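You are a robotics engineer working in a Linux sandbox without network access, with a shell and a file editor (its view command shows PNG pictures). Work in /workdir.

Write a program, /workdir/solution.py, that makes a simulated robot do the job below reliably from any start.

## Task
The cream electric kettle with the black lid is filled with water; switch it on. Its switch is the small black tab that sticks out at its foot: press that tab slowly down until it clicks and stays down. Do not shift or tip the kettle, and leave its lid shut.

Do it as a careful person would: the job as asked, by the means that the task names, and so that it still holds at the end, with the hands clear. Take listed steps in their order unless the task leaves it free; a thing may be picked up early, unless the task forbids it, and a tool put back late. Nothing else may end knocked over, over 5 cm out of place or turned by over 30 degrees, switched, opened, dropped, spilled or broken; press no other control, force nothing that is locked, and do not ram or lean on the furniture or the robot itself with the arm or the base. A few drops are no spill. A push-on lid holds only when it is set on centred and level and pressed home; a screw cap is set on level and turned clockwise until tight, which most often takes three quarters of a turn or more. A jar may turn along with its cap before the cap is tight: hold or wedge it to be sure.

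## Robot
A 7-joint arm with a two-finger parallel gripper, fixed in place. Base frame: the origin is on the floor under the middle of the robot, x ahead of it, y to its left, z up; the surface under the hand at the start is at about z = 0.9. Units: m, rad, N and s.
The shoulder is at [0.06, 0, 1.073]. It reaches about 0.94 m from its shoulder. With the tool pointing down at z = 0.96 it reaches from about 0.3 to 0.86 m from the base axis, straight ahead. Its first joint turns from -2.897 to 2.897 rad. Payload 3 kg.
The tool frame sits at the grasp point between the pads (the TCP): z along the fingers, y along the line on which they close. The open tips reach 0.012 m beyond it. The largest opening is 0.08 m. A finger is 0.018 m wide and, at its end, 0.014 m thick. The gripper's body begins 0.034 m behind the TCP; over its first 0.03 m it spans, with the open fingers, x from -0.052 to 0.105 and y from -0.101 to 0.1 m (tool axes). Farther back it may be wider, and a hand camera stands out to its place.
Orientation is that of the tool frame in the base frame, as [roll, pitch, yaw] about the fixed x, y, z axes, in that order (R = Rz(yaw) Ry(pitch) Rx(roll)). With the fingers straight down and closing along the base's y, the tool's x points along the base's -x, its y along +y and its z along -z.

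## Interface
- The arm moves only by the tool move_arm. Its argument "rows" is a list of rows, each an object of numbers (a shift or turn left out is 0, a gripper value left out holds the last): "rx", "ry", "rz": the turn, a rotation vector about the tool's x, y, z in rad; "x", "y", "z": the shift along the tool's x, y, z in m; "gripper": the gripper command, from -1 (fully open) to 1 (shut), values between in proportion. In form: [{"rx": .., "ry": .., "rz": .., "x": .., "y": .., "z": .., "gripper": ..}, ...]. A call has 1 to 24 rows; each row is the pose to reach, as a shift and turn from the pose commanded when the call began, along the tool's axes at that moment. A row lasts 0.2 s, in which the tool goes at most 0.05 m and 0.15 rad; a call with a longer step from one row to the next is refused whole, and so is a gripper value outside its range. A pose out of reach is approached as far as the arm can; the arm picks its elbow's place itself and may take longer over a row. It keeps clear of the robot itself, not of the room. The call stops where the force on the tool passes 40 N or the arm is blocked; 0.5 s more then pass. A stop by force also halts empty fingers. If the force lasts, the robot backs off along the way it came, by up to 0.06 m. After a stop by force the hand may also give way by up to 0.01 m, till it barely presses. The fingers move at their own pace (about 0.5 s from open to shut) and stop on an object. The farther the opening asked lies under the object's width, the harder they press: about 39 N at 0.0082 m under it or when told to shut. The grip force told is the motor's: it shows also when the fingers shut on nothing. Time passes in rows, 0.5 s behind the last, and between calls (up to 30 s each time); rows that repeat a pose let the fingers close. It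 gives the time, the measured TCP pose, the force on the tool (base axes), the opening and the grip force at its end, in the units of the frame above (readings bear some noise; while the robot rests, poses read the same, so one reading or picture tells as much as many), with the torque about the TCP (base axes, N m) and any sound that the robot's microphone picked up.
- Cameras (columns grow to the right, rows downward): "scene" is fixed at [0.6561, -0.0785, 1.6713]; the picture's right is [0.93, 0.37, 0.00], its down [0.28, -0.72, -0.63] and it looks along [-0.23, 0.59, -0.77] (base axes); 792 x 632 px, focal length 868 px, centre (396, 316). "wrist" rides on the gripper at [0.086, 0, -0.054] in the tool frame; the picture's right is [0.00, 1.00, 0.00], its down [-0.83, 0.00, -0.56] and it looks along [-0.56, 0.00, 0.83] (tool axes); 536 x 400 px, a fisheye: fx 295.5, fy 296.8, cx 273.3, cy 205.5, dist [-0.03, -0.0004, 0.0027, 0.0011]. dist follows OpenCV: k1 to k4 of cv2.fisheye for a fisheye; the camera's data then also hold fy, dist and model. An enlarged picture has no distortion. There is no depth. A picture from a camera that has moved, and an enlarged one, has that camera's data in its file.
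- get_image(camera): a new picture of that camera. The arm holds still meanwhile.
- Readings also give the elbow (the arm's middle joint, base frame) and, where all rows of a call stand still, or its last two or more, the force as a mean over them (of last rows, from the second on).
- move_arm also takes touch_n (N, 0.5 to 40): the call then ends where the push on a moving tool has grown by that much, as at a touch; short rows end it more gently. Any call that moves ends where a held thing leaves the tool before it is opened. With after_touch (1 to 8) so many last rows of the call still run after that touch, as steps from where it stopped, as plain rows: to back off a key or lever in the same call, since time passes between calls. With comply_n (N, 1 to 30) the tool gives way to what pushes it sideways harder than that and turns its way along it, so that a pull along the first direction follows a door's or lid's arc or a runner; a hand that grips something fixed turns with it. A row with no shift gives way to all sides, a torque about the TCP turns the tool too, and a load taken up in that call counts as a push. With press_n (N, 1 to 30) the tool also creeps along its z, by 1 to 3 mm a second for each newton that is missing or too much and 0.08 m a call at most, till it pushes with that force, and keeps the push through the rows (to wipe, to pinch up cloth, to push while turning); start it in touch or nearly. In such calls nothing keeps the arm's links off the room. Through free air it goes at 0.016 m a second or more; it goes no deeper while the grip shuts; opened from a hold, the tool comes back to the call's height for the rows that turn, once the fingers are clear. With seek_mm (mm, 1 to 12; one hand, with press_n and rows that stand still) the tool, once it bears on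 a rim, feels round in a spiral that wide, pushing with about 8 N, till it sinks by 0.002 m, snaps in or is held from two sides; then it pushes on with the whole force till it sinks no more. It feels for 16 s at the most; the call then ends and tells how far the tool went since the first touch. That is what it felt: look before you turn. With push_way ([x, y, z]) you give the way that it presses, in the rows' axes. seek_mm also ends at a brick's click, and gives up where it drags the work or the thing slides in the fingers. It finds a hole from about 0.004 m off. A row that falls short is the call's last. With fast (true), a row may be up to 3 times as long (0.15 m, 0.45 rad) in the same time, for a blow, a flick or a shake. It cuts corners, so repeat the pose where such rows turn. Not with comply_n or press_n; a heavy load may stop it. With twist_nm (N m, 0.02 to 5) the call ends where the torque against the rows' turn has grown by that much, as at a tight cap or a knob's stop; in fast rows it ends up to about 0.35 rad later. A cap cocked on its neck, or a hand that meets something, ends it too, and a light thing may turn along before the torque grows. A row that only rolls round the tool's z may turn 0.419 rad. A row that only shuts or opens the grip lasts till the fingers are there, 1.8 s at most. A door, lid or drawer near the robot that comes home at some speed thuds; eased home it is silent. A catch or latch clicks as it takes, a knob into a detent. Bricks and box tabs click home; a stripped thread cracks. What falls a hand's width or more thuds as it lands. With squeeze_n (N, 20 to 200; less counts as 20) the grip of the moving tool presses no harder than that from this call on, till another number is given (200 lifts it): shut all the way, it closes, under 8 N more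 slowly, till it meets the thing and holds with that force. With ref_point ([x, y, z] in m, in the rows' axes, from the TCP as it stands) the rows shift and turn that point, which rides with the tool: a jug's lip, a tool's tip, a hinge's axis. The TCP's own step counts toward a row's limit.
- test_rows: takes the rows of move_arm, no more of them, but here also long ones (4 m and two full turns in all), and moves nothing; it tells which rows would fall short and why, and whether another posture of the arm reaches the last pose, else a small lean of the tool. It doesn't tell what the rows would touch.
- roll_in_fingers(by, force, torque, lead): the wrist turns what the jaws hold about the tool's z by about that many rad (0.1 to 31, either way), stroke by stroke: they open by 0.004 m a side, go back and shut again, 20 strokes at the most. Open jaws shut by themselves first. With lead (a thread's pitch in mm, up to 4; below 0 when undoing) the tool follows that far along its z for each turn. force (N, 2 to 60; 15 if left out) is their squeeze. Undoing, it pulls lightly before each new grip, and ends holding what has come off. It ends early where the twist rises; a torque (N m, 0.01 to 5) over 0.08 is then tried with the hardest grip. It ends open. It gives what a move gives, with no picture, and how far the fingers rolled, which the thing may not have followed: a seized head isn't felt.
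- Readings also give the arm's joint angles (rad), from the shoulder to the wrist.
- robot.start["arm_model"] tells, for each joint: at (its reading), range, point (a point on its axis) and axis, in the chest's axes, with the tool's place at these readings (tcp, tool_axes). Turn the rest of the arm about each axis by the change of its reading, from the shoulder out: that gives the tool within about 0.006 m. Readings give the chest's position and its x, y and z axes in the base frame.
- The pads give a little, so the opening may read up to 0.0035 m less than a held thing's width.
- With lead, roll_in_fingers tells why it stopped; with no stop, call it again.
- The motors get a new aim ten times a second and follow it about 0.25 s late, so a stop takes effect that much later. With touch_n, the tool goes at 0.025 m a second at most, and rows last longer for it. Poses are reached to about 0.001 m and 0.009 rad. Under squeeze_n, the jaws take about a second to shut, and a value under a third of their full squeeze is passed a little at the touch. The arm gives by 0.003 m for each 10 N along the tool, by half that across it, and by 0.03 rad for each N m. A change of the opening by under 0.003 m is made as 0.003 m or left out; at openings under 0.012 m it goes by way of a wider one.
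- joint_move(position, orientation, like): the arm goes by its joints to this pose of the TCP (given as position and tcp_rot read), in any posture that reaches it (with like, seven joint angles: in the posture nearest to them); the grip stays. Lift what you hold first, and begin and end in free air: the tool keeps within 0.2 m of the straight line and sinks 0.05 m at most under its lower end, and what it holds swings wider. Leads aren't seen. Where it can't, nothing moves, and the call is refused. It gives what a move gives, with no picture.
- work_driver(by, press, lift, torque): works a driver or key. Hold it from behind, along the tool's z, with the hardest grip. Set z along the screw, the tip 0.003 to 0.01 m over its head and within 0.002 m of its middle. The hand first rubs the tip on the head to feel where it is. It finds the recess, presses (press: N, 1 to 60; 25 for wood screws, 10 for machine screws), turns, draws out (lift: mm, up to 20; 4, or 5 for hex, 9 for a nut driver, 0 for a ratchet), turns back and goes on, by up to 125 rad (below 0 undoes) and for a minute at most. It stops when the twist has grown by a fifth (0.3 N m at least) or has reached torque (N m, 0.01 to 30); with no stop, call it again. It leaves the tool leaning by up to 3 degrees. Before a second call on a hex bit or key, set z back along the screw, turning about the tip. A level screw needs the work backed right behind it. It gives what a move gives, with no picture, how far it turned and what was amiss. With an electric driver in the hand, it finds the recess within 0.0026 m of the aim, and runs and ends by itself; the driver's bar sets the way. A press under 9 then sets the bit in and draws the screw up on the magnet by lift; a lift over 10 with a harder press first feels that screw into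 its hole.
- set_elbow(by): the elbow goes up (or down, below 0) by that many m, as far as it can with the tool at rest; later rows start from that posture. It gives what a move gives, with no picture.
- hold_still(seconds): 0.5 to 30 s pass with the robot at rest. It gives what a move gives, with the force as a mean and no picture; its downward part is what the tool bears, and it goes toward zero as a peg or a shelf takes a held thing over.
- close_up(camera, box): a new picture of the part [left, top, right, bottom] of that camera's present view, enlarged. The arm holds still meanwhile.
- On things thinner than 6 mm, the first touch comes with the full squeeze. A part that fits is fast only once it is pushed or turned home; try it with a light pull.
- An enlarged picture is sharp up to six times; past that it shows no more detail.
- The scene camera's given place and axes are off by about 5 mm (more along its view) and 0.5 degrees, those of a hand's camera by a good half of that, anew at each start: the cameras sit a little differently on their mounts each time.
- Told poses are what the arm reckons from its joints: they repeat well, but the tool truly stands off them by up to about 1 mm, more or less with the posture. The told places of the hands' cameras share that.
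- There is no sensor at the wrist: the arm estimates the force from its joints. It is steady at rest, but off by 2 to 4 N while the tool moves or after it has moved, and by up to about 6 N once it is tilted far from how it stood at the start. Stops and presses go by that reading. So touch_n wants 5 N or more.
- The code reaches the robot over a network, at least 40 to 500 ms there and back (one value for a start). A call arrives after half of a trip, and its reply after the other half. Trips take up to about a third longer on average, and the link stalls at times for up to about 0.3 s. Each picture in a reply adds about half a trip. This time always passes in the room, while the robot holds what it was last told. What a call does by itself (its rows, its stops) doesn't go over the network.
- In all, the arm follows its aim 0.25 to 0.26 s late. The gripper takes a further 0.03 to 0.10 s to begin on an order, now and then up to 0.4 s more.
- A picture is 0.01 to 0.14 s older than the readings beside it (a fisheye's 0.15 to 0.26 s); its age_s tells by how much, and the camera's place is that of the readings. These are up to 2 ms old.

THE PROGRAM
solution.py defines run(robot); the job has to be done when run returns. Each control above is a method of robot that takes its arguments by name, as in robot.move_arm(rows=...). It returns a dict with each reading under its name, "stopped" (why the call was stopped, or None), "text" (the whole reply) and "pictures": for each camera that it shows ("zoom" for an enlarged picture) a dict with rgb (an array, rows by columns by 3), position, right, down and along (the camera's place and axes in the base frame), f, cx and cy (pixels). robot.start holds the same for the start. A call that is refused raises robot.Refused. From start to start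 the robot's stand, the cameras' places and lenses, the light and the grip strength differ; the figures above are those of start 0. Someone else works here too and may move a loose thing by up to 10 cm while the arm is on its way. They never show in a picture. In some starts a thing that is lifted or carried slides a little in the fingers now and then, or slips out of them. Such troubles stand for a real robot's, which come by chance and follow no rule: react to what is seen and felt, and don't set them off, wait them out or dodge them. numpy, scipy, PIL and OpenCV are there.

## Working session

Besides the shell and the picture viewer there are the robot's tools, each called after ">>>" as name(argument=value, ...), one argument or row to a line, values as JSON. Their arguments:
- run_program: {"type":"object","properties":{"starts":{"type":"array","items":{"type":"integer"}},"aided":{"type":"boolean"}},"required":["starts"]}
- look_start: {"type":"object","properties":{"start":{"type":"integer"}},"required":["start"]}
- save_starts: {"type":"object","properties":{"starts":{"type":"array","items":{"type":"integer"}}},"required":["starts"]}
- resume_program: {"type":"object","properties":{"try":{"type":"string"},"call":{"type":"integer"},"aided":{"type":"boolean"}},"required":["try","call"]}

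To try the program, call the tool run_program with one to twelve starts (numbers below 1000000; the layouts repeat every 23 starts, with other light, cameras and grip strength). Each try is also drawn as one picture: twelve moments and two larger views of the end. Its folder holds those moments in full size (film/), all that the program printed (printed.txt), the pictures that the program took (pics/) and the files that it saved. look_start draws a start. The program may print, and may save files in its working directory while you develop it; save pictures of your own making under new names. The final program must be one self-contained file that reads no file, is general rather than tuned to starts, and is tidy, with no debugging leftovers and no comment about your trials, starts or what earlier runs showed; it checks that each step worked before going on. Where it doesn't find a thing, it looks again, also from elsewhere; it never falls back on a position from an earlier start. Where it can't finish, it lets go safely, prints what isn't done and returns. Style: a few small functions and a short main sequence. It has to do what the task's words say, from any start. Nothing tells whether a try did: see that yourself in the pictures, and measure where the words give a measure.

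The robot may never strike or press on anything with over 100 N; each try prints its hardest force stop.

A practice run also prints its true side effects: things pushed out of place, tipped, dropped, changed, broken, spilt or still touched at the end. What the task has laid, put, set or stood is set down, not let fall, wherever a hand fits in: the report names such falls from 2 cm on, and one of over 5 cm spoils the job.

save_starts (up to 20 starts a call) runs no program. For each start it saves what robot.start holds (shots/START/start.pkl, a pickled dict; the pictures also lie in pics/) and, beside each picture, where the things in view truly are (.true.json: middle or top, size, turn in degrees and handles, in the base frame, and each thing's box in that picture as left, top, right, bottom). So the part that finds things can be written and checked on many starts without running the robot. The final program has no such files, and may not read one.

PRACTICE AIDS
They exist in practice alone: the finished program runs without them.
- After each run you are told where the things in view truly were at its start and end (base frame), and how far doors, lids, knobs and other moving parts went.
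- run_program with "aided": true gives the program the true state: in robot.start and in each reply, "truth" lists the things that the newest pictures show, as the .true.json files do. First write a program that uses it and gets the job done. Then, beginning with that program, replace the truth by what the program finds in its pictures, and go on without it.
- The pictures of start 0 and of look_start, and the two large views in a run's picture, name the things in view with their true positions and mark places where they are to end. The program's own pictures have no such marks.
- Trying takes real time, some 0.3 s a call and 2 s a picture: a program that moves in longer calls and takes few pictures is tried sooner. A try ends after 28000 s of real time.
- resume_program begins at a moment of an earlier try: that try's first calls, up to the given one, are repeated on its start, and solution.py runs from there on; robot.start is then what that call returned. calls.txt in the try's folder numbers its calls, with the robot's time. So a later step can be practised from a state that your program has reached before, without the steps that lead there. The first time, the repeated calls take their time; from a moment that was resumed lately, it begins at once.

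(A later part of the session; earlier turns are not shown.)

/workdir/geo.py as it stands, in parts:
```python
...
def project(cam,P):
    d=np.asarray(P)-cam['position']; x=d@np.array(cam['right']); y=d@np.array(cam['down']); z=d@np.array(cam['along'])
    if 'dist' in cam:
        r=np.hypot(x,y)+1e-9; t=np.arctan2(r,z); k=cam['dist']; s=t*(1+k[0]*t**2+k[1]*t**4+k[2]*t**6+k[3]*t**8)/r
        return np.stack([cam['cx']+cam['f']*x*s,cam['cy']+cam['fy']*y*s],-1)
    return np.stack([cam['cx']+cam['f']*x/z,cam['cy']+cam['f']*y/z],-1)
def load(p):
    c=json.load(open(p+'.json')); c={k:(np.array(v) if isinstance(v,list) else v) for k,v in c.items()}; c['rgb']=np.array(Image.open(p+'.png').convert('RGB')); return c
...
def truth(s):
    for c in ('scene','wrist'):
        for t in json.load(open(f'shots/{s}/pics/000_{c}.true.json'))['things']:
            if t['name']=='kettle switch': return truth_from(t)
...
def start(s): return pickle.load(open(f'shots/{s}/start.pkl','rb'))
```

```bash
cd /workdir; cat > solution.py <<'E'
"""Switch the electric kettle on: find it, come in low from the side, press its tab, check its lamp."""
import itertools

import numpy as np
from scipy.ndimage import map_coordinates, maximum_filter
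from scipy.spatial.transform import Rotation

UP = np.array([0.0, 0.0, 1.0])
SHOULDER = np.array([0.06, 0.0, 0.0])
COUNTER_Z = 0.9

# A kettle pose is (x, y, z, yaw). Its frame: origin on the counter under its axis, x toward the handle.
FOOT_Z, RIM_Z = 0.032, 0.212
TAB_ANGLE = np.radians(-60)
TAB_RADIUS, TAB_HALF, TAB_TOP = 0.112, 0.013, 0.042
LAMP_RADIUS, LAMP_Z = 0.108, 0.033

# Places of the TCP in the kettle's frame, from far to near, each with the shift of the kettle that
# is put up with there. They come down beside the kettle, clear of whatever hangs over it.
STATIONS = [((-0.150, -0.300, 0.280), 0.050),
            ((0.030, -0.240, 0.180), 0.030),
            ((0.058, -0.135, 0.120), 0.010),
            ((0.058, -0.100, 0.068), 0.004)]
LEAN = np.radians(30)          # keeps the gripper's body off the kettle
PRESS_STEP, PRESS_DEPTH = 0.0015, 0.028
PRESS_FORCES = (6, 8, 10)      # one per attempt, too little to tip the kettle
MIN_EVIDENCE = 25


class Setback(Exception):
    """A step did not work."""


# ---- The kettle's shape, as edges: a point on the border of a black part, and the way into the black.

def outward(angle):
    return np.stack([np.cos(angle), np.sin(angle), np.zeros_like(angle)], -1)


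def body_radius(z):
    return np.interp(z, [FOOT_Z, RIM_Z], [0.078, 0.062])


def round_edges():
    """The body's foot, the base and the lid, which look alike at any yaw."""
    for out in outward(np.radians(np.arange(0, 360, 10.0))):
        yield body_radius(FOOT_Z) * out + FOOT_Z * UP, -UP
        yield 0.089 * out, 0.7 * (UP - out)
        yield 0.060 * out + RIM_Z * UP, -out


def gauge_edges():
    for z, side in itertools.product(np.linspace(0.056, 0.156, 10), (-1, 1)):
        out = outward(np.radians(-99.5 + side * 9.7))
        yield body_radius(z) * out + z * UP, side * np.cross(out, UP)
    for out, (z, way) in itertools.product(outward(np.radians([-106, -101, -96, -92])), ((0.05, UP), (0.161, -UP))):
        yield body_radius(z) * out + z * UP, way


def handle_and_spout_edges():
    middle = np.array([(0.075, 0.195), (0.090, 0.196), (0.106, 0.193), (0.120, 0.180), (0.125, 0.160), (0.126, 0.140),
                       (0.127, 0.120), (0.128, 0.100), (0.128, 0.080), (0.118, 0.063), (0.103, 0.057), (0.090, 0.054)])
    for (x, z), (dx, dz) in zip(middle, np.gradient(middle, axis=0)):
        across = np.array([-dz, 0, dx]) / np.hypot(dx, dz), np.array([0, 1.0, 0])
        for way, side in itertools.product(across, (-1, 1)):
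            yield [x, 0, z] - 0.0115 * side * way, side * way
    for t, side in itertools.product(np.linspace(0, 1, 4), (-1, 1)):
        yield [-0.058 - 0.018 * t, side * (0.024 - 0.020 * t), RIM_Z], [0.75, -side * 0.66, 0]


def tab_edges():
    middle = TAB_RADIUS * outward(TAB_ANGLE) + (TAB_TOP - 0.003) * UP
    for out, t in itertools.product(outward(TAB_ANGLE + np.radians([-90, 0, 90])), np.linspace(-0.7, 0.7, 5)):
        yield middle + TAB_HALF * (out + t * np.cross(UP, out)), -out


ROUND_EDGES = np.array(list(round_edges()))
EDGES = np.array([*ROUND_EDGES, *gauge_edges(), *handle_and_spout_edges(), *tab_edges()])


# ---- Seeing

def turned(points, yaw):
    x, y, z = np.moveaxis(np.asarray(points), -1, 0)
    c, s = np.cos(yaw), np.sin(yaw)
    return np.stack(np.broadcast_arrays(c * x - s * y, s * x + c * y, z), -1)


def placed(points, kettle):
    """Kettle-frame points in the base frame."""
    return kettle[..., :3] + turned(points, kettle[..., 3])


def sample(picture, image, points):
    """The image's values where the picture's camera sees these base-frame points; nan out of view."""
    x, y, z = ((points - picture["position"]) @ picture[axis] for axis in ("right", "down", "along"))
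    scale = 1 / np.maximum(z, 1e-6)
    if "dist" in picture:
        r = np.hypot(x, y) + 1e-9
        t = np.arctan2(r, z)
        scale = t * np.polyval([*picture["dist"][::-1], 1], t * t) / r
    column = picture["cx"] + picture["f"] * x * scale
    row = picture["cy"] + picture.get("fy", picture["f"]) * y * scale
    return np.where(z > 0.02, map_coordinates(image, [row, column], order=1, cval=np.nan), np.nan)


def hidden(points, eye):
    """Which of these kettle-frame points the kettle's body hides from the eye."""
    ray = (eye - points) / np.linalg.norm(eye - points, axis=-1, keepdims=True)
    x, y, z = np.moveaxis([points + step * ray for step in (0.015, 0.04, 0.08, 0.13)], -1, 0)
    return ((z < RIM_Z) & (np.hypot(x, y) < body_radius(z))).any(axis=0)


def evidence(picture, poses, edges, gap):
    """How well each pose fits: edges in view count for it where their black side is darker, else against."""
    grey = np.log(picture["rgb"][..., :2].mean(-1, dtype=np.float32) + 12)
    poses = poses[:, None]
    dark, light = (sample(picture, grey, placed(edges[:, 0] + g * edges[:, 1], poses)) for g in (gap, -gap))
    unseen = hidden(edges[:, 0], turned(picture["position"] - poses[..., :3], -poses[..., 3]))
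    return np.nansum(np.where(unseen, 0, np.tanh(1.5 * (light - dark)) - 0.2), axis=1)


def refine(picture, pose, gaps):
    """Climb from a pose to the best fit nearby, comparing across ever narrower gaps."""
    steps = np.array(list(itertools.product((0, -1, 1), repeat=4))) * [1, 1, 1, 12] / 3
    for gap in gaps:
        for _ in range(20):
            best = np.argmax(evidence(picture, pose + gap * steps, EDGES, gap))
            if best == 0:
                break
            pose = pose + gap * steps[best]
    return pose


def locate(picture, around, spread):
    """The kettle's pose within spread of a place, or None if the picture doesn't show it clearly."""
    offsets = np.arange(-spread, spread, 0.01)
    grid = np.array([(around[0] + dx, around[1] + dy, COUNTER_Z, 0) for dx in offsets for dy in offsets])
    score = np.concatenate([evidence(picture, part, ROUND_EDGES[::2], 0.008) for part in np.array_split(grid, 8)])
    peaks = maximum_filter(score.reshape(len(offsets), -1), 5).ravel() == score
    fits = []
    for spot in grid[np.argsort(-score * peaks)[:4]]:
        poses = spot + np.outer(np.radians(np.arange(0, 360, 3)), [0, 0, 0, 1])
        fits.append(refine(picture, poses[np.argmax(evidence(picture, poses, EDGES, 0.008))], (0.008, 0.004)))
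    scores = evidence(picture, np.array(fits), EDGES, 0.004)
    print("   ev", np.round(np.sort(scores)[::-1]))  # DEBUG
    return refine(picture, fits[np.argmax(scores)], (0.002, 0.001)) if scores.max() > MIN_EVIDENCE else None


def shoot(robot, camera):
    return robot.get_image(camera=camera)["pictures"][camera]


def lamp_is_lit(picture, kettle):
    """The tab's lamp shines blue-white while the tab is latched down."""
    offsets = np.arange(-0.009, 0.0091, 0.001)
    patch = LAMP_RADIUS * outward(TAB_ANGLE) + [(dx, dy, LAMP_Z) for dx in offsets for dy in offsets]
    red, blue = (sample(picture, picture["rgb"][..., i].astype(float), placed(patch, kettle)) for i in (0, 2))
    print("   lamp", np.sum(blue > 170), np.sum(blue > red + 25), blue.max())  # DEBUG
    return np.sum(blue > 170) >= 8 and np.sum(blue > red + 25) >= 20


# ---- Moving

def leaning(azimuth, lean):
    """Tool axes with the fingers down and the wrist leaning toward azimuth; the camera looks back from there."""
    return Rotation.from_euler("xyz", [np.pi, lean, azimuth])


class Hand:
    """The shut gripper, with its last readings and the way that it came in by."""

    def __init__(self, robot):
        self.robot, self.reading, self.trail = robot, robot.start, []

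    @property
    def position(self):
        return np.array(self.reading["position"])

    @property
    def axes(self):
        return Rotation.from_euler("xyz", self.reading["tcp_rot"])

    def follow(self, steps, **guard):
        rows = [dict(zip(("x", "y", "z", "rx", "ry", "rz"), map(float, step)), gripper=1.0) for step in steps]
        self.reading = self.robot.move_arm(rows=rows, **guard)
        print("  ", {k: v for k, v in self.reading.items() if k in ("clock", "position", "ft_force", "stopped", "elbow") or k not in self.robot.start and "allow" not in k and k not in ("truth", "mean force")})  # DEBUG
        return not self.reading["stopped"]

    def move(self, position, axes, **guard):
        """Go straight to a pose and come to rest; tells whether it got there."""
        for _ in range(3):
            shift = self.axes.inv().apply(position - self.position)
            turn = (self.axes.inv() * axes).as_rotvec()
            count = int(max(np.linalg.norm(shift) / 0.03, np.linalg.norm(turn) / 0.12)) + 1
            shares = [min(row / count, 1) for row in range(1, count + 2)][:24]
            if not self.follow(np.outer(shares, [*shift, *turn]), **guard):
                return False
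            if shares[-1] == 1:
                break
        return np.linalg.norm(position - self.position) < 0.006 and (self.axes.inv() * axes).magnitude() < 0.05

    def withdraw(self):
        """Go back out through the stations, as far as the second one."""
        for position, axes in self.trail[:0:-1]:
            self.move(position, axes)
        self.trail = []


# ---- The job

def find_kettle(hand):
    """Look from where the hand is, then with the hand drawn back and turned to each side."""
    azimuth = np.arctan2(*(hand.position - SHOULDER)[1::-1])
    perch = SHOULDER + 0.42 * outward(azimuth) + (COUNTER_Z + 0.32) * UP
    for turn in (None, 0.0, 1.1, -1.1):
        if turn is not None and not hand.move(perch, leaning(azimuth + np.pi + turn, np.radians(25))):
            break
        for camera in ("scene", "wrist"):
            kettle = locate(shoot(hand.robot, camera), SHOULDER, 0.95)
            if kettle is not None:
                return kettle
    raise Setback("the kettle was not found")


def approach(hand, kettle, station, tolerance):
    """Go to a station and look again there; follow the kettle if it is not where it was thought to be."""
    guard = {"touch_n": 10} if np.hypot(*station[:2]) < 0.2 else {}
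    for _ in range(4):
        goal = placed(station, kettle), leaning(kettle[3] - np.pi / 2, LEAN)
        if not hand.move(*goal, **guard):
            raise Setback("the hand was stopped on its way to the kettle")
        kettle = locate(shoot(hand.robot, "wrist"), kettle, 0.15)
        if kettle is None:
            raise Setback("the kettle was lost from view")
        print("   kettle", np.round(kettle, 4), "tab", np.round(placed(STATIONS[-1][0], kettle), 4))  # DEBUG
        if np.linalg.norm(placed(station, kettle) - goal[0]) < tolerance:
            hand.trail.append(goal)
            return kettle
    raise Setback("the kettle's place did not settle")


def press_tab(hand, force):
    """Creep straight down until the tab clicks, or bears that force."""
    rest = hand.reading["ft_force"][2]
    step = [*hand.axes.inv().apply(-PRESS_STEP * UP), 0, 0, 0]
    for _ in range(round(PRESS_DEPTH / PRESS_STEP)):
        free = hand.follow([step], touch_n=force)
        if "click" in str(hand.reading.get("heard")) or not free or hand.reading["ft_force"][2] - rest > force:
            return


def check_switched_on(robot, kettle):
    """With the hand away, the tab has to stay down, which its lamp shows."""
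    robot.hold_still(seconds=1)
    picture = shoot(robot, "wrist")
    if not lamp_is_lit(picture, refine(picture, kettle, (0.004, 0.002))):
        raise Setback("the tab's lamp is not lit")


def run(robot):
    hand = Hand(robot)
    for force in PRESS_FORCES:
        try:
            kettle = find_kettle(hand)
            for station, tolerance in STATIONS:
                kettle = approach(hand, kettle, station, tolerance)
            press_tab(hand, force)
            hand.withdraw()
            check_switched_on(robot, kettle)
            print("The kettle is on: its tab stays down and its lamp is lit.")
            return
        except (Setback, robot.Refused) as setback:
            print(f"Setback: {setback}.")
            hand.withdraw()
    print("Not done: the kettle could not be seen to be switched on.")
E
python3 -c "
import solution as S, numpy as np
print(S.leaning(-np.pi/2,np.radians(30)).as_matrix().round(2), S.EDGES.shape)"
```

```text
[[ 0.   -1.   -0.  ]
 [-0.87 -0.    0.5 ]
 [-0.5   0.   -0.87]] (207, 2, 3)
```

>>> run_program(
  starts=[2],
  aided=true,
)

```text
start 2: the program ran to its end; ended at 160 s after 109 calls; force stops 0; side effects: none; picture: runs/006_start2/film.png
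truly, at the start (base frame, m): kettle switch middle [0.256, 0.685, 0.938], turned to -0.0 degrees (shut 0.0, open 14.0); spoon middle [-0.054, 0.662, 0.992], turned -45.0 degrees; kettle lid middle [0.15, 0.717, 1.115], turned to -0.0 degrees (shut 0.0, open 82.0); utensil crock middle [-0.06, 0.668, 0.965], turned -45.0 degrees; kettle middle [0.17, 0.736, 1.014], turned 45.0 degrees
truly, at the end (base frame, m): kettle switch middle [0.255, 0.686, 0.928], turned to 14.0 degrees (shut 0.0, open 14.0); kettle base plug middle [0.387, 0.798, 1.04], turned -45.0 degrees; kettle lid middle [0.15, 0.717, 1.115], turned to -0.0 degrees (shut 0.0, open 82.0); kettle middle [0.171, 0.737, 1.014], turned 45.0 degrees; kettle base cord middle [0.328, 0.787, 0.926]; kettle base middle [0.15, 0.713, 0.911], turned -45.0 degrees; spoon middle [-0.054, 0.662, 0.992], turned -45.0 degrees; utensil crock middle [-0.06, 0.668, 0.965], turned -45.0 degrees
truly, parts that move: kettle switch turns from 0 (shut) to 14 (open) degrees: -0 at the start, -0 to 14 on the way, 14 at the end; kettle lid turns from 0 (shut) to 82 (open) degrees: -0 at the start, -0 to -0 on the way, -0 at the end
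], 'elbow': [0.0599, 0.2671, 1.2599]}
   {'stopped': None, 'clock': 138.8, 'position': [0.2638, 0.6967, 0.9587], 'ft_force': [2.2, 2.3, 0.9], 'elbow': [0.06, 0.2678, 1.26]}
   {'stopped': None, 'clock': 139.8, 'position': [0.2636, 0.6967, 0.9579], 'ft_force': [2.1, 2.7, 1.1], 'elbow': [0.0598, 0.2682, 1.2588]}
   {'stopped': None, 'clock': 140.9, 'position': [0.2639, 0.6965, 0.9557], 'ft_force': [2.0, 2.2, 1.5], 'elbow': [0.06, 0.2691, 1.259]}
   {'stopped': None, 'clock': 142.0, 'position': [0.2638, 0.6967, 0.9546], 'ft_force': [1.4, 2.4, 1.3], 'elbow': [0.061, 0.2692, 1.2591]}
   {'stopped': None, 'clock': 143.0, 'position': [0.2639, 0.6967, 0.9527], 'ft_force': [1.2, 1.9, 1.4], 'elbow': [0.0611, 0.2689, 1.258]}
   {'stopped': None, 'clock': 144.0, 'position': [0.2639, 0.6968, 0.9518], 'ft_force': [1.4, 2.2, 1.9], 'elbow': [0.0611, 0.2689, 1.258]}
   {'stopped': None, 'clock': 145.1, 'position': [0.2638, 0.6967, 0.9497], 'ft_force': [1.5, 2.1, 2.3], 'elbow': [0.061, 0.27, 1.257]}
   {'stopped': None, 'clock': 146.1, 'position': [0.2637, 0.6967, 0.9489], 'ft_force': [1.3, 2.0, 2.4], 'elbow': [0.061, 0.27, 1.257]}
   {'stopped': None, 'clock': 147.2, 'position': [0.2637, 0.6965, 0.9467], 'ft_force': [1.1, 3.3, 2.3], 'elbow': [0.061, 0.2709, 1.2558]}
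   {'stopped': None, 'clock': 148.2, 'position': [0.2635, 0.6966, 0.9463], 'ft_force': [1.1, 3.1, 3.3], 'elbow': [0.061, 0.2709, 1.2558]}
   {'stopped': None, 'clock': 149.3, 'position': [0.2637, 0.6964, 0.9455], 'ft_force': [0.3, 2.9, 5.8], 'elbow': [0.061, 0.2709, 1.2558]}
   {'stopped': None, 'clock': 150.4, 'position': [0.2637, 0.6964, 0.9453], 'ft_force': [-0.1, 2.5, 7.6], 'elbow': [0.061, 0.271, 1.2551]}
   {'stopped': None, 'clock': 151.4, 'position': [0.2637, 0.6964, 0.9452], 'ft_force': [-0.4, 2.1, 9.7], 'elbow': [0.062, 0.271, 1.2552]}
   {'stopped': None, 'clock': 152.5, 'position': [0.2637, 0.6965, 0.945], 'ft_force': [-0.7, 1.4, 13.3], 'elbow': [0.062, 0.271, 1.2552]}
   {'stopped': None, 'clock': 153.9, 'position': [0.2642, 0.6961, 0.9624], 'ft_force': [0.7, 2.8, 0.0], 'elbow': [0.064, 0.2661, 1.2619]}
   {'stopped': None, 'clock': 155.6, 'position': [0.2905, 0.6734, 1.0194], 'ft_force': [0.5, 1.9, 0.3], 'elbow': [0.0711, 0.246, 1.2872]}
   {'stopped': None, 'clock': 157.6, 'position': [0.3359, 0.5602, 1.0797], 'ft_force': [1.0, 2.2, 0.2], 'elbow': [0.0721, 0.159, 1.3579]}
   lamp 5 19 206.54089917953203
Setback: the tab's lamp is not lit.
Not done: the kettle could not be seen to be switched on.
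```

```bash
cd /workdir; head -42 runs/006_start2/printed.txt | cut -c1-200; grep -E "kettle|lamp|ev " runs/006_start2/printed.txt; ls runs/006_start2/pics/*.png
```

```text
   ev [67.  3. -2. -6.]
   {'stopped': None, 'clock': 6.7, 'position': [0.2781, 0.3942, 1.1779], 'ft_force': [0.4, 1.3, 0.6], 'elbow': [0.1471, -0.108, 1.3678]}
   ev [ 64.   2.  -3. -21.]
   kettle [0.148  0.7097 0.9003 0.7774] tab [0.2595 0.6791 0.9683]
   {'stopped': None, 'clock': 10.0, 'position': [0.3379, 0.56, 1.0801], 'ft_force': [-0.3, 3.7, 0.4], 'elbow': [0.0751, 0.1601, 1.3581]}
   ev [32.  4.  3. -2.]
   kettle [0.1517 0.712  0.9017 0.8981] tab [0.266  0.6951 0.9697]
   {'stopped': None, 'clock': 12.4, 'position': [0.3582, 0.5855, 1.0817], 'ft_force': [1.0, 0.5, 0.6], 'elbow': [0.091, 0.2001, 1.3301]}
   ev [31.  3.  2. -7.]
   kettle [0.1533 0.7047 0.9047 0.8421] tab [0.2666 0.6813 0.9727]
   {'stopped': None, 'clock': 18.9, 'position': [0.293, 0.6576, 1.0245], 'ft_force': [1.2, 2.6, -0.2], 'elbow': [0.067, 0.2319, 1.302]}
   ev [32.  8.  3.  1.]
   kettle [0.1533 0.706  0.9047 0.8465] tab [0.2667 0.6832 0.9727]
   {'stopped': None, 'clock': 23.3, 'position': [0.2668, 0.6841, 0.9726], 'ft_force': [0.4, 2.4, 1.0], 'elbow': [0.059, 0.2559, 1.2759]}
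   ev [32.  4.  2.  1.]
   kettle [0.1513 0.713  0.901  0.9021] tab [0.2658 0.6965 0.969 ]
   {'stopped': None, 'clock': 25.9, 'position': [0.2654, 0.6958, 0.9682], 'ft_force': [0.8, 1.9, 1.2], 'elbow': [0.0651, 0.2639, 1.2651]}
   ev [32.  3.  2.  2.]
   kettle [0.1557 0.7113 0.9023 0.9468] tab [0.2707 0.7    0.9703]
   {'stopped': None, 'clock': 28.0, 'position': [0.2711, 0.6998, 0.9709], 'ft_force': [0.3, 2.5, 0.5], 'elbow': [0.0741, 0.2681, 1.2589]}
   ev [35.  5.  2.  2.]
   kettle [0.156  0.7107 0.9027 0.9708] tab [0.2713 0.7021 0.9707]
   {'stopped': None, 'clock': 29.8, 'position': [0.2711, 0.7001, 0.9696], 'ft_force': [0.8, 2.5, 0.7], 'elbow': [0.0739, 0.2691, 1.2581]}
   {'stopped': None, 'clock': 30.9, 'position': [0.2711, 0.7002, 0.9683], 'ft_force': [0.8, 2.5, 0.8], 'elbow': [0.0739, 0.2691, 1.2581]}
   {'stopped': None, 'clock': 31.9, 'position': [0.2708, 0.7001, 0.9661], 'ft_force': [0.5, 1.6, 0.7], 'elbow': [0.0739, 0.269, 1.2569]}
   {'stopped': None, 'clock': 33.0, 'position': [0.2709, 0.7001, 0.965], 'ft_force': [0.7, 1.8, 1.1], 'elbow': [0.0739, 0.269, 1.2569]}
   {'stopped': None, 'clock': 34.1, 'position': [0.2713, 0.7002, 0.963], 'ft_force': [0.9, 2.4, 0.7], 'elbow': [0.071, 0.271, 1.2539]}
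   {'stopped': None, 'clock': 35.2, 'position': [0.2707, 0.7003, 0.9622], 'ft_force': [0.9, 3.0, 1.0], 'elbow': [0.071, 0.2719, 1.2542]}
   {'stopped': None, 'clock': 36.3, 'position': [0.2712, 0.7002, 0.9609], 'ft_force': [1.3, 2.5, 0.9], 'elbow': [0.071, 0.2719, 1.2542]}
   {'stopped': None, 'clock': 37.3, 'position': [0.2708, 0.6999, 0.9586], 'ft_force': [1.2, 2.4, 1.4], 'elbow': [0.0709, 0.2721, 1.2529]}
   {'stopped': None, 'clock': 38.4, 'position': [0.271, 0.7002, 0.9576], 'ft_force': [1.3, 2.3, 1.8], 'elbow': [0.071, 0.273, 1.2519]}
   {'stopped': None, 'clock': 39.6, 'position': [0.2708, 0.7002, 0.9558], 'ft_force': [1.4, 1.3, 3.0], 'elbow': [0.072, 0.273, 1.252]}
   {'stopped': None, 'clock': 40.6, 'position': [0.271, 0.7001, 0.9549], 'ft_force': [1.2, 1.7, 3.4], 'elbow': [0.072, 0.273, 1.252]}
   {'stopped': None, 'clock': 41.7, 'position': [0.2709, 0.7002, 0.9525], 'ft_force': [1.2, 2.4, 2.8], 'elbow': [0.072, 0.2741, 1.2509]}
   {'stopped': None, 'clock': 42.7, 'position': [0.271, 0.7, 0.9509], 'ft_force': [0.9, 2.0, 1.4], 'elbow': [0.0719, 0.2739, 1.2501]}
   {'stopped': None, 'clock': 43.8, 'position': [0.2711, 0.7, 0.9499], 'ft_force': [1.0, 1.8, 1.5], 'elbow': [0.0719, 0.2739, 1.2501], 'heard': 'click'}
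   {'stopped': None, 'clock': 45.1, 'position': [0.271, 0.6999, 0.9702], 'ft_force': [0.7, 1.2, -0.7], 'elbow': [0.073, 0.2691, 1.258]}
   {'stopped': None, 'clock': 47.5, 'position': [0.2928, 0.6579, 1.0256], 'ft_force': [0.9, 2.1, 0.5], 'elbow': [0.0661, 0.2341, 1.301]}
   {'stopped': None, 'clock': 50.1, 'position': [0.3574, 0.5865, 1.081], 'ft_force': [1.3, 1.6, 1.3], 'elbow': [0.0911, 0.1992, 1.3301]}
   lamp 0 10 67.60621769206868
Setback: the tab's lamp is not lit.
   ev [27.  5.  5.  4.]
   ev [67.  3. -2. -6.]
   ev [ 64.   2.  -3. -21.]
   kettle [0.148  0.7097 0.9003 0.7774] tab [0.2595 0.6791 0.9683]
   ev [32.  4.  3. -2.]
   kettle [0.1517 0.712  0.9017 0.8981] tab [0.266  0.6951 0.9697]
   ev [31.  3.  2. -7.]
   kettle [0.1533 0.7047 0.9047 0.8421] tab [0.2666 0.6813 0.9727]
   ev [32.  8.  3.  1.]
   kettle [0.1533 0.706  0.9047 0.8465] tab [0.2667 0.6832 0.9727]
   ev [32.  4.  2.  1.]
   kettle [0.1513 0.713  0.901  0.9021] tab [0.2658 0.6965 0.969 ]
   ev [32.  3.  2.  2.]
   kettle [0.1557 0.7113 0.9023 0.9468] tab [0.2707 0.7    0.9703]
   ev [35.  5.  2.  2.]
   kettle [0.156  0.7107 0.9027 0.9708] tab [0.2713 0.7021 0.9707]
   lamp 0 10 67.60621769206868
Setback: the tab's lamp is not lit.
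   ev [27.  5.  5.  4.]
   ev [63.  6.  5. -1.]
   kettle [0.146  0.7123 0.899  0.7698] tab [0.2572 0.6809 0.967 ]
   ev [ 63.   6.   2. -14.]
   kettle [0.147  0.7113 0.8997 0.7694] tab [0.2582 0.6799 0.9677]
   ev [40.  4. -2. -4.]
   kettle [0.1483 0.7097 0.9013 0.7901] tab [0.2602 0.6805 0.9693]
   ev [36.  8.  4.  2.]
   kettle [0.155  0.7093 0.9047 0.7661] tab [0.2661 0.6775 0.9727]
   ev [32.  8.  7.  6.]
   kettle [0.1543 0.7053 0.9027 0.8658] tab [0.2681 0.6847 0.9707]
   ev [34.  9.  2.  1.]
   kettle [0.153  0.7123 0.9023 0.9141] tab [0.2676 0.6972 0.9703]
   ev [33. 11.  3.  1.]
   kettle [0.1543 0.7113 0.9023 0.9305] tab [0.2692 0.6981 0.9703]
   lamp 5 28 213.51269324109722
Setback: the tab's lamp is not lit.
   ev [11.  8.  5.  4.]
   ev [39.  4. -1. -3.]
   ev [ 65.  13.  -0. -14.]
   kettle [0.147  0.7113 0.8997 0.7734] tab [0.2584 0.6803 0.9677]
   ev [40.  6. -2. -3.]
   kettle [0.1493 0.7083 0.9023 0.7941] tab [0.2613 0.6796 0.9703]
   ev [35.  7.  5.  3.]
   kettle [0.15   0.7143 0.9    0.8821] tab [0.2641 0.6956 0.968 ]
   ev [36.  8.  4.  3.]
   kettle [0.1493 0.7143 0.9    0.8905] tab [0.2636 0.6965 0.968 ]
   ev [35.  8.  6.  2.]
   kettle [0.1523 0.712  0.9013 0.9225] tab [0.2671 0.6978 0.9693]
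   lamp 5 19 206.54089917953203
Setback: the tab's lamp is not lit.
Not done: the kettle could not be seen to be switched on.
runs/006_start2/pics/000_scene.png
runs/006_start2/pics/000_wrist.png
runs/006_start2/pics/001_scene.png
runs/006_start2/pics/004_wrist.png
runs/006_start2/pics/006_wrist.png
runs/006_start2/pics/009_wrist.png
runs/006_start2/pics/012_wrist.png
runs/006_start2/pics/014_wrist.png
runs/006_start2/pics/017_wrist.png
runs/006_start2/pics/019_wrist.png
runs/006_start2/pics/042_wrist.png
runs/006_start2/pics/043_scene.png
runs/006_start2/pics/045_wrist.png
runs/006_start2/pics/048_wrist.png
runs/006_start2/pics/050_wrist.png
runs/006_start2/pics/053_wrist.png
runs/006_start2/pics/055_wrist.png
runs/006_start2/pics/058_wrist.png
runs/006_start2/pics/060_wrist.png
runs/006_start2/pics/089_wrist.png
runs/006_start2/pics/090_scene.png
runs/006_start2/pics/091_wrist.png
runs/006_start2/pics/093_wrist.png
runs/006_start2/pics/096_wrist.png
runs/006_start2/pics/099_wrist.png
runs/006_start2/pics/101_wrist.png
runs/006_start2/pics/104_wrist.png
runs/006_start2/pics/131_wrist.png
```

```bash
cd /workdir; cat > ov.py <<'E'
from geo import *
import solution as S
def overlay(c,pose,k=2,E=None):
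    E=S.EDGES if E is None else E
    im=cv2.resize((255*(c['rgb']/255.)**0.7).astype(np.uint8),None,fx=k,fy=k,interpolation=cv2.INTER_CUBIC)
    h=S.hidden(E[:,0],S.turned(c['position']-pose[:3],-pose[3]))
    a=project(c,S.placed(E[:,0],pose));b=project(c,S.placed(E[:,0]+0.003*E[:,1],pose))
    for p,q,hh in zip(a,b,h):
        if hh: continue
        p=tuple(np.round((p+.5)*k-.5).astype(int));q=tuple(np.round((q+.5)*k-.5).astype(int))
        cv2.line(im,p,q,(0,255,0),1);cv2.circle(im,p,2,(255,0,0),-1)
    return im
E
python3 - <<'E'
from ov import *
ims=[overlay(load(f'runs/006_start2/pics/{n}_wrist'),truth(2))[:, 136:936] for n in ('004','006','012','014')]
Image.fromarray(np.vstack([np.hstack(ims[:2]),np.hstack(ims[2:])])).save('/tmp/a.png')
E
```

```text
(no output)
```

View /tmp/a.png

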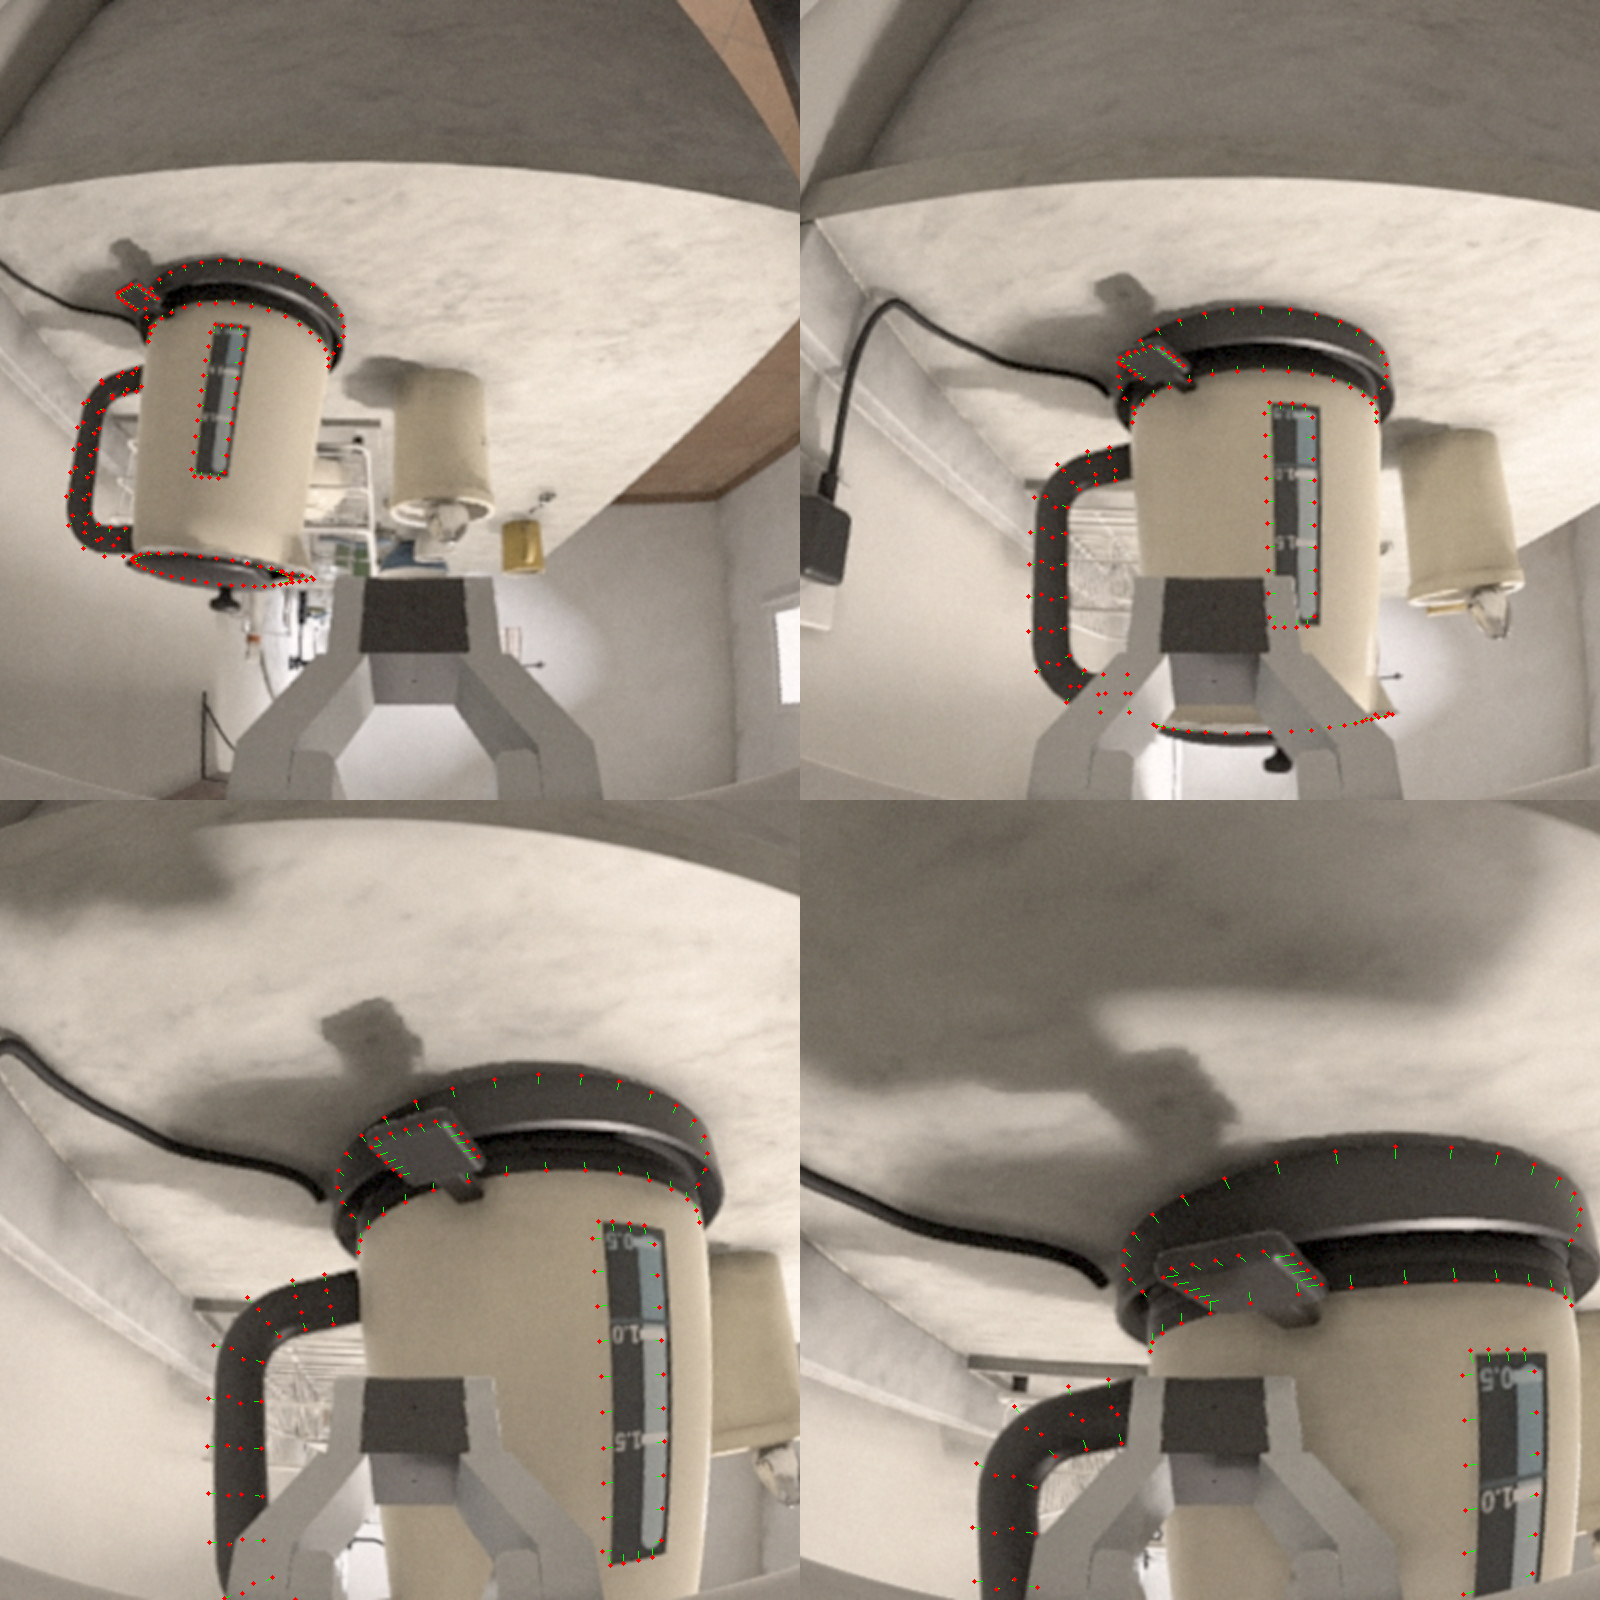

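```bash
cd /workdir; cp solution.py main_v1.py; python3 - <<'E'
s=open('main_v1.py').read()
s=s[:s.index('def run(robot):')]
s=s.replace('''        print("  ", {k''','''        if self.reading["stopped"] or any("leant" in k or "heard" in k for k in self.reading): print("  ", {k''')
s+='''def run(robot):
    import pickle
    t = [t for t in robot.start['truth'] if t['name'] == 'kettle switch'][0]
    a = np.radians(np.round(np.degrees(np.arctan2(t['axis'][1], t['axis'][0])) / 15) * 15 - 90); r = outward(a)[:2]
    c = ((np.array(t['centre'][:2]) - 0.112 * r) + (np.array(t['handles'][0][:2]) - 0.1165 * r) + (np.array(t['pivot'][:2]) - 0.0725 * r)) / 3
    kettle = np.array([*c, 0.9, a + np.radians(60)])
    rng = np.random.default_rng(int(robot.start['position'][0] * 1e4) % 1000)
    hand = Hand(robot); shots = []
    def snap(name):
        r = robot.get_image(camera='wrist'); shots.append((name, r['pictures']['wrist'], r['truth']))
    for i, (st, tol) in enumerate(STATIONS):
        goal = placed(np.array(st) + rng.uniform(-1, 1, 3) * tol * 0.4, kettle), leaning(kettle[3] - np.pi / 2 + rng.uniform(-.04, .04), LEAN)
        if not hand.move(*goal, **({'touch_n': 10} if i > 1 else {})): print('STOP'); return
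        hand.trail.append(goal); snap(f's{i}')
    press_tab(hand, 6); print(hand.reading['position'], hand.reading['ft_force'])
    for i in (3, 2, 1):
        hand.move(*hand.trail[i]); snap(f'on{i}')
    pickle.dump((kettle, shots), open('shots.pkl', 'wb'))
'''
open('solution.py','w').write(s)
E
```

```text
(no output)
```

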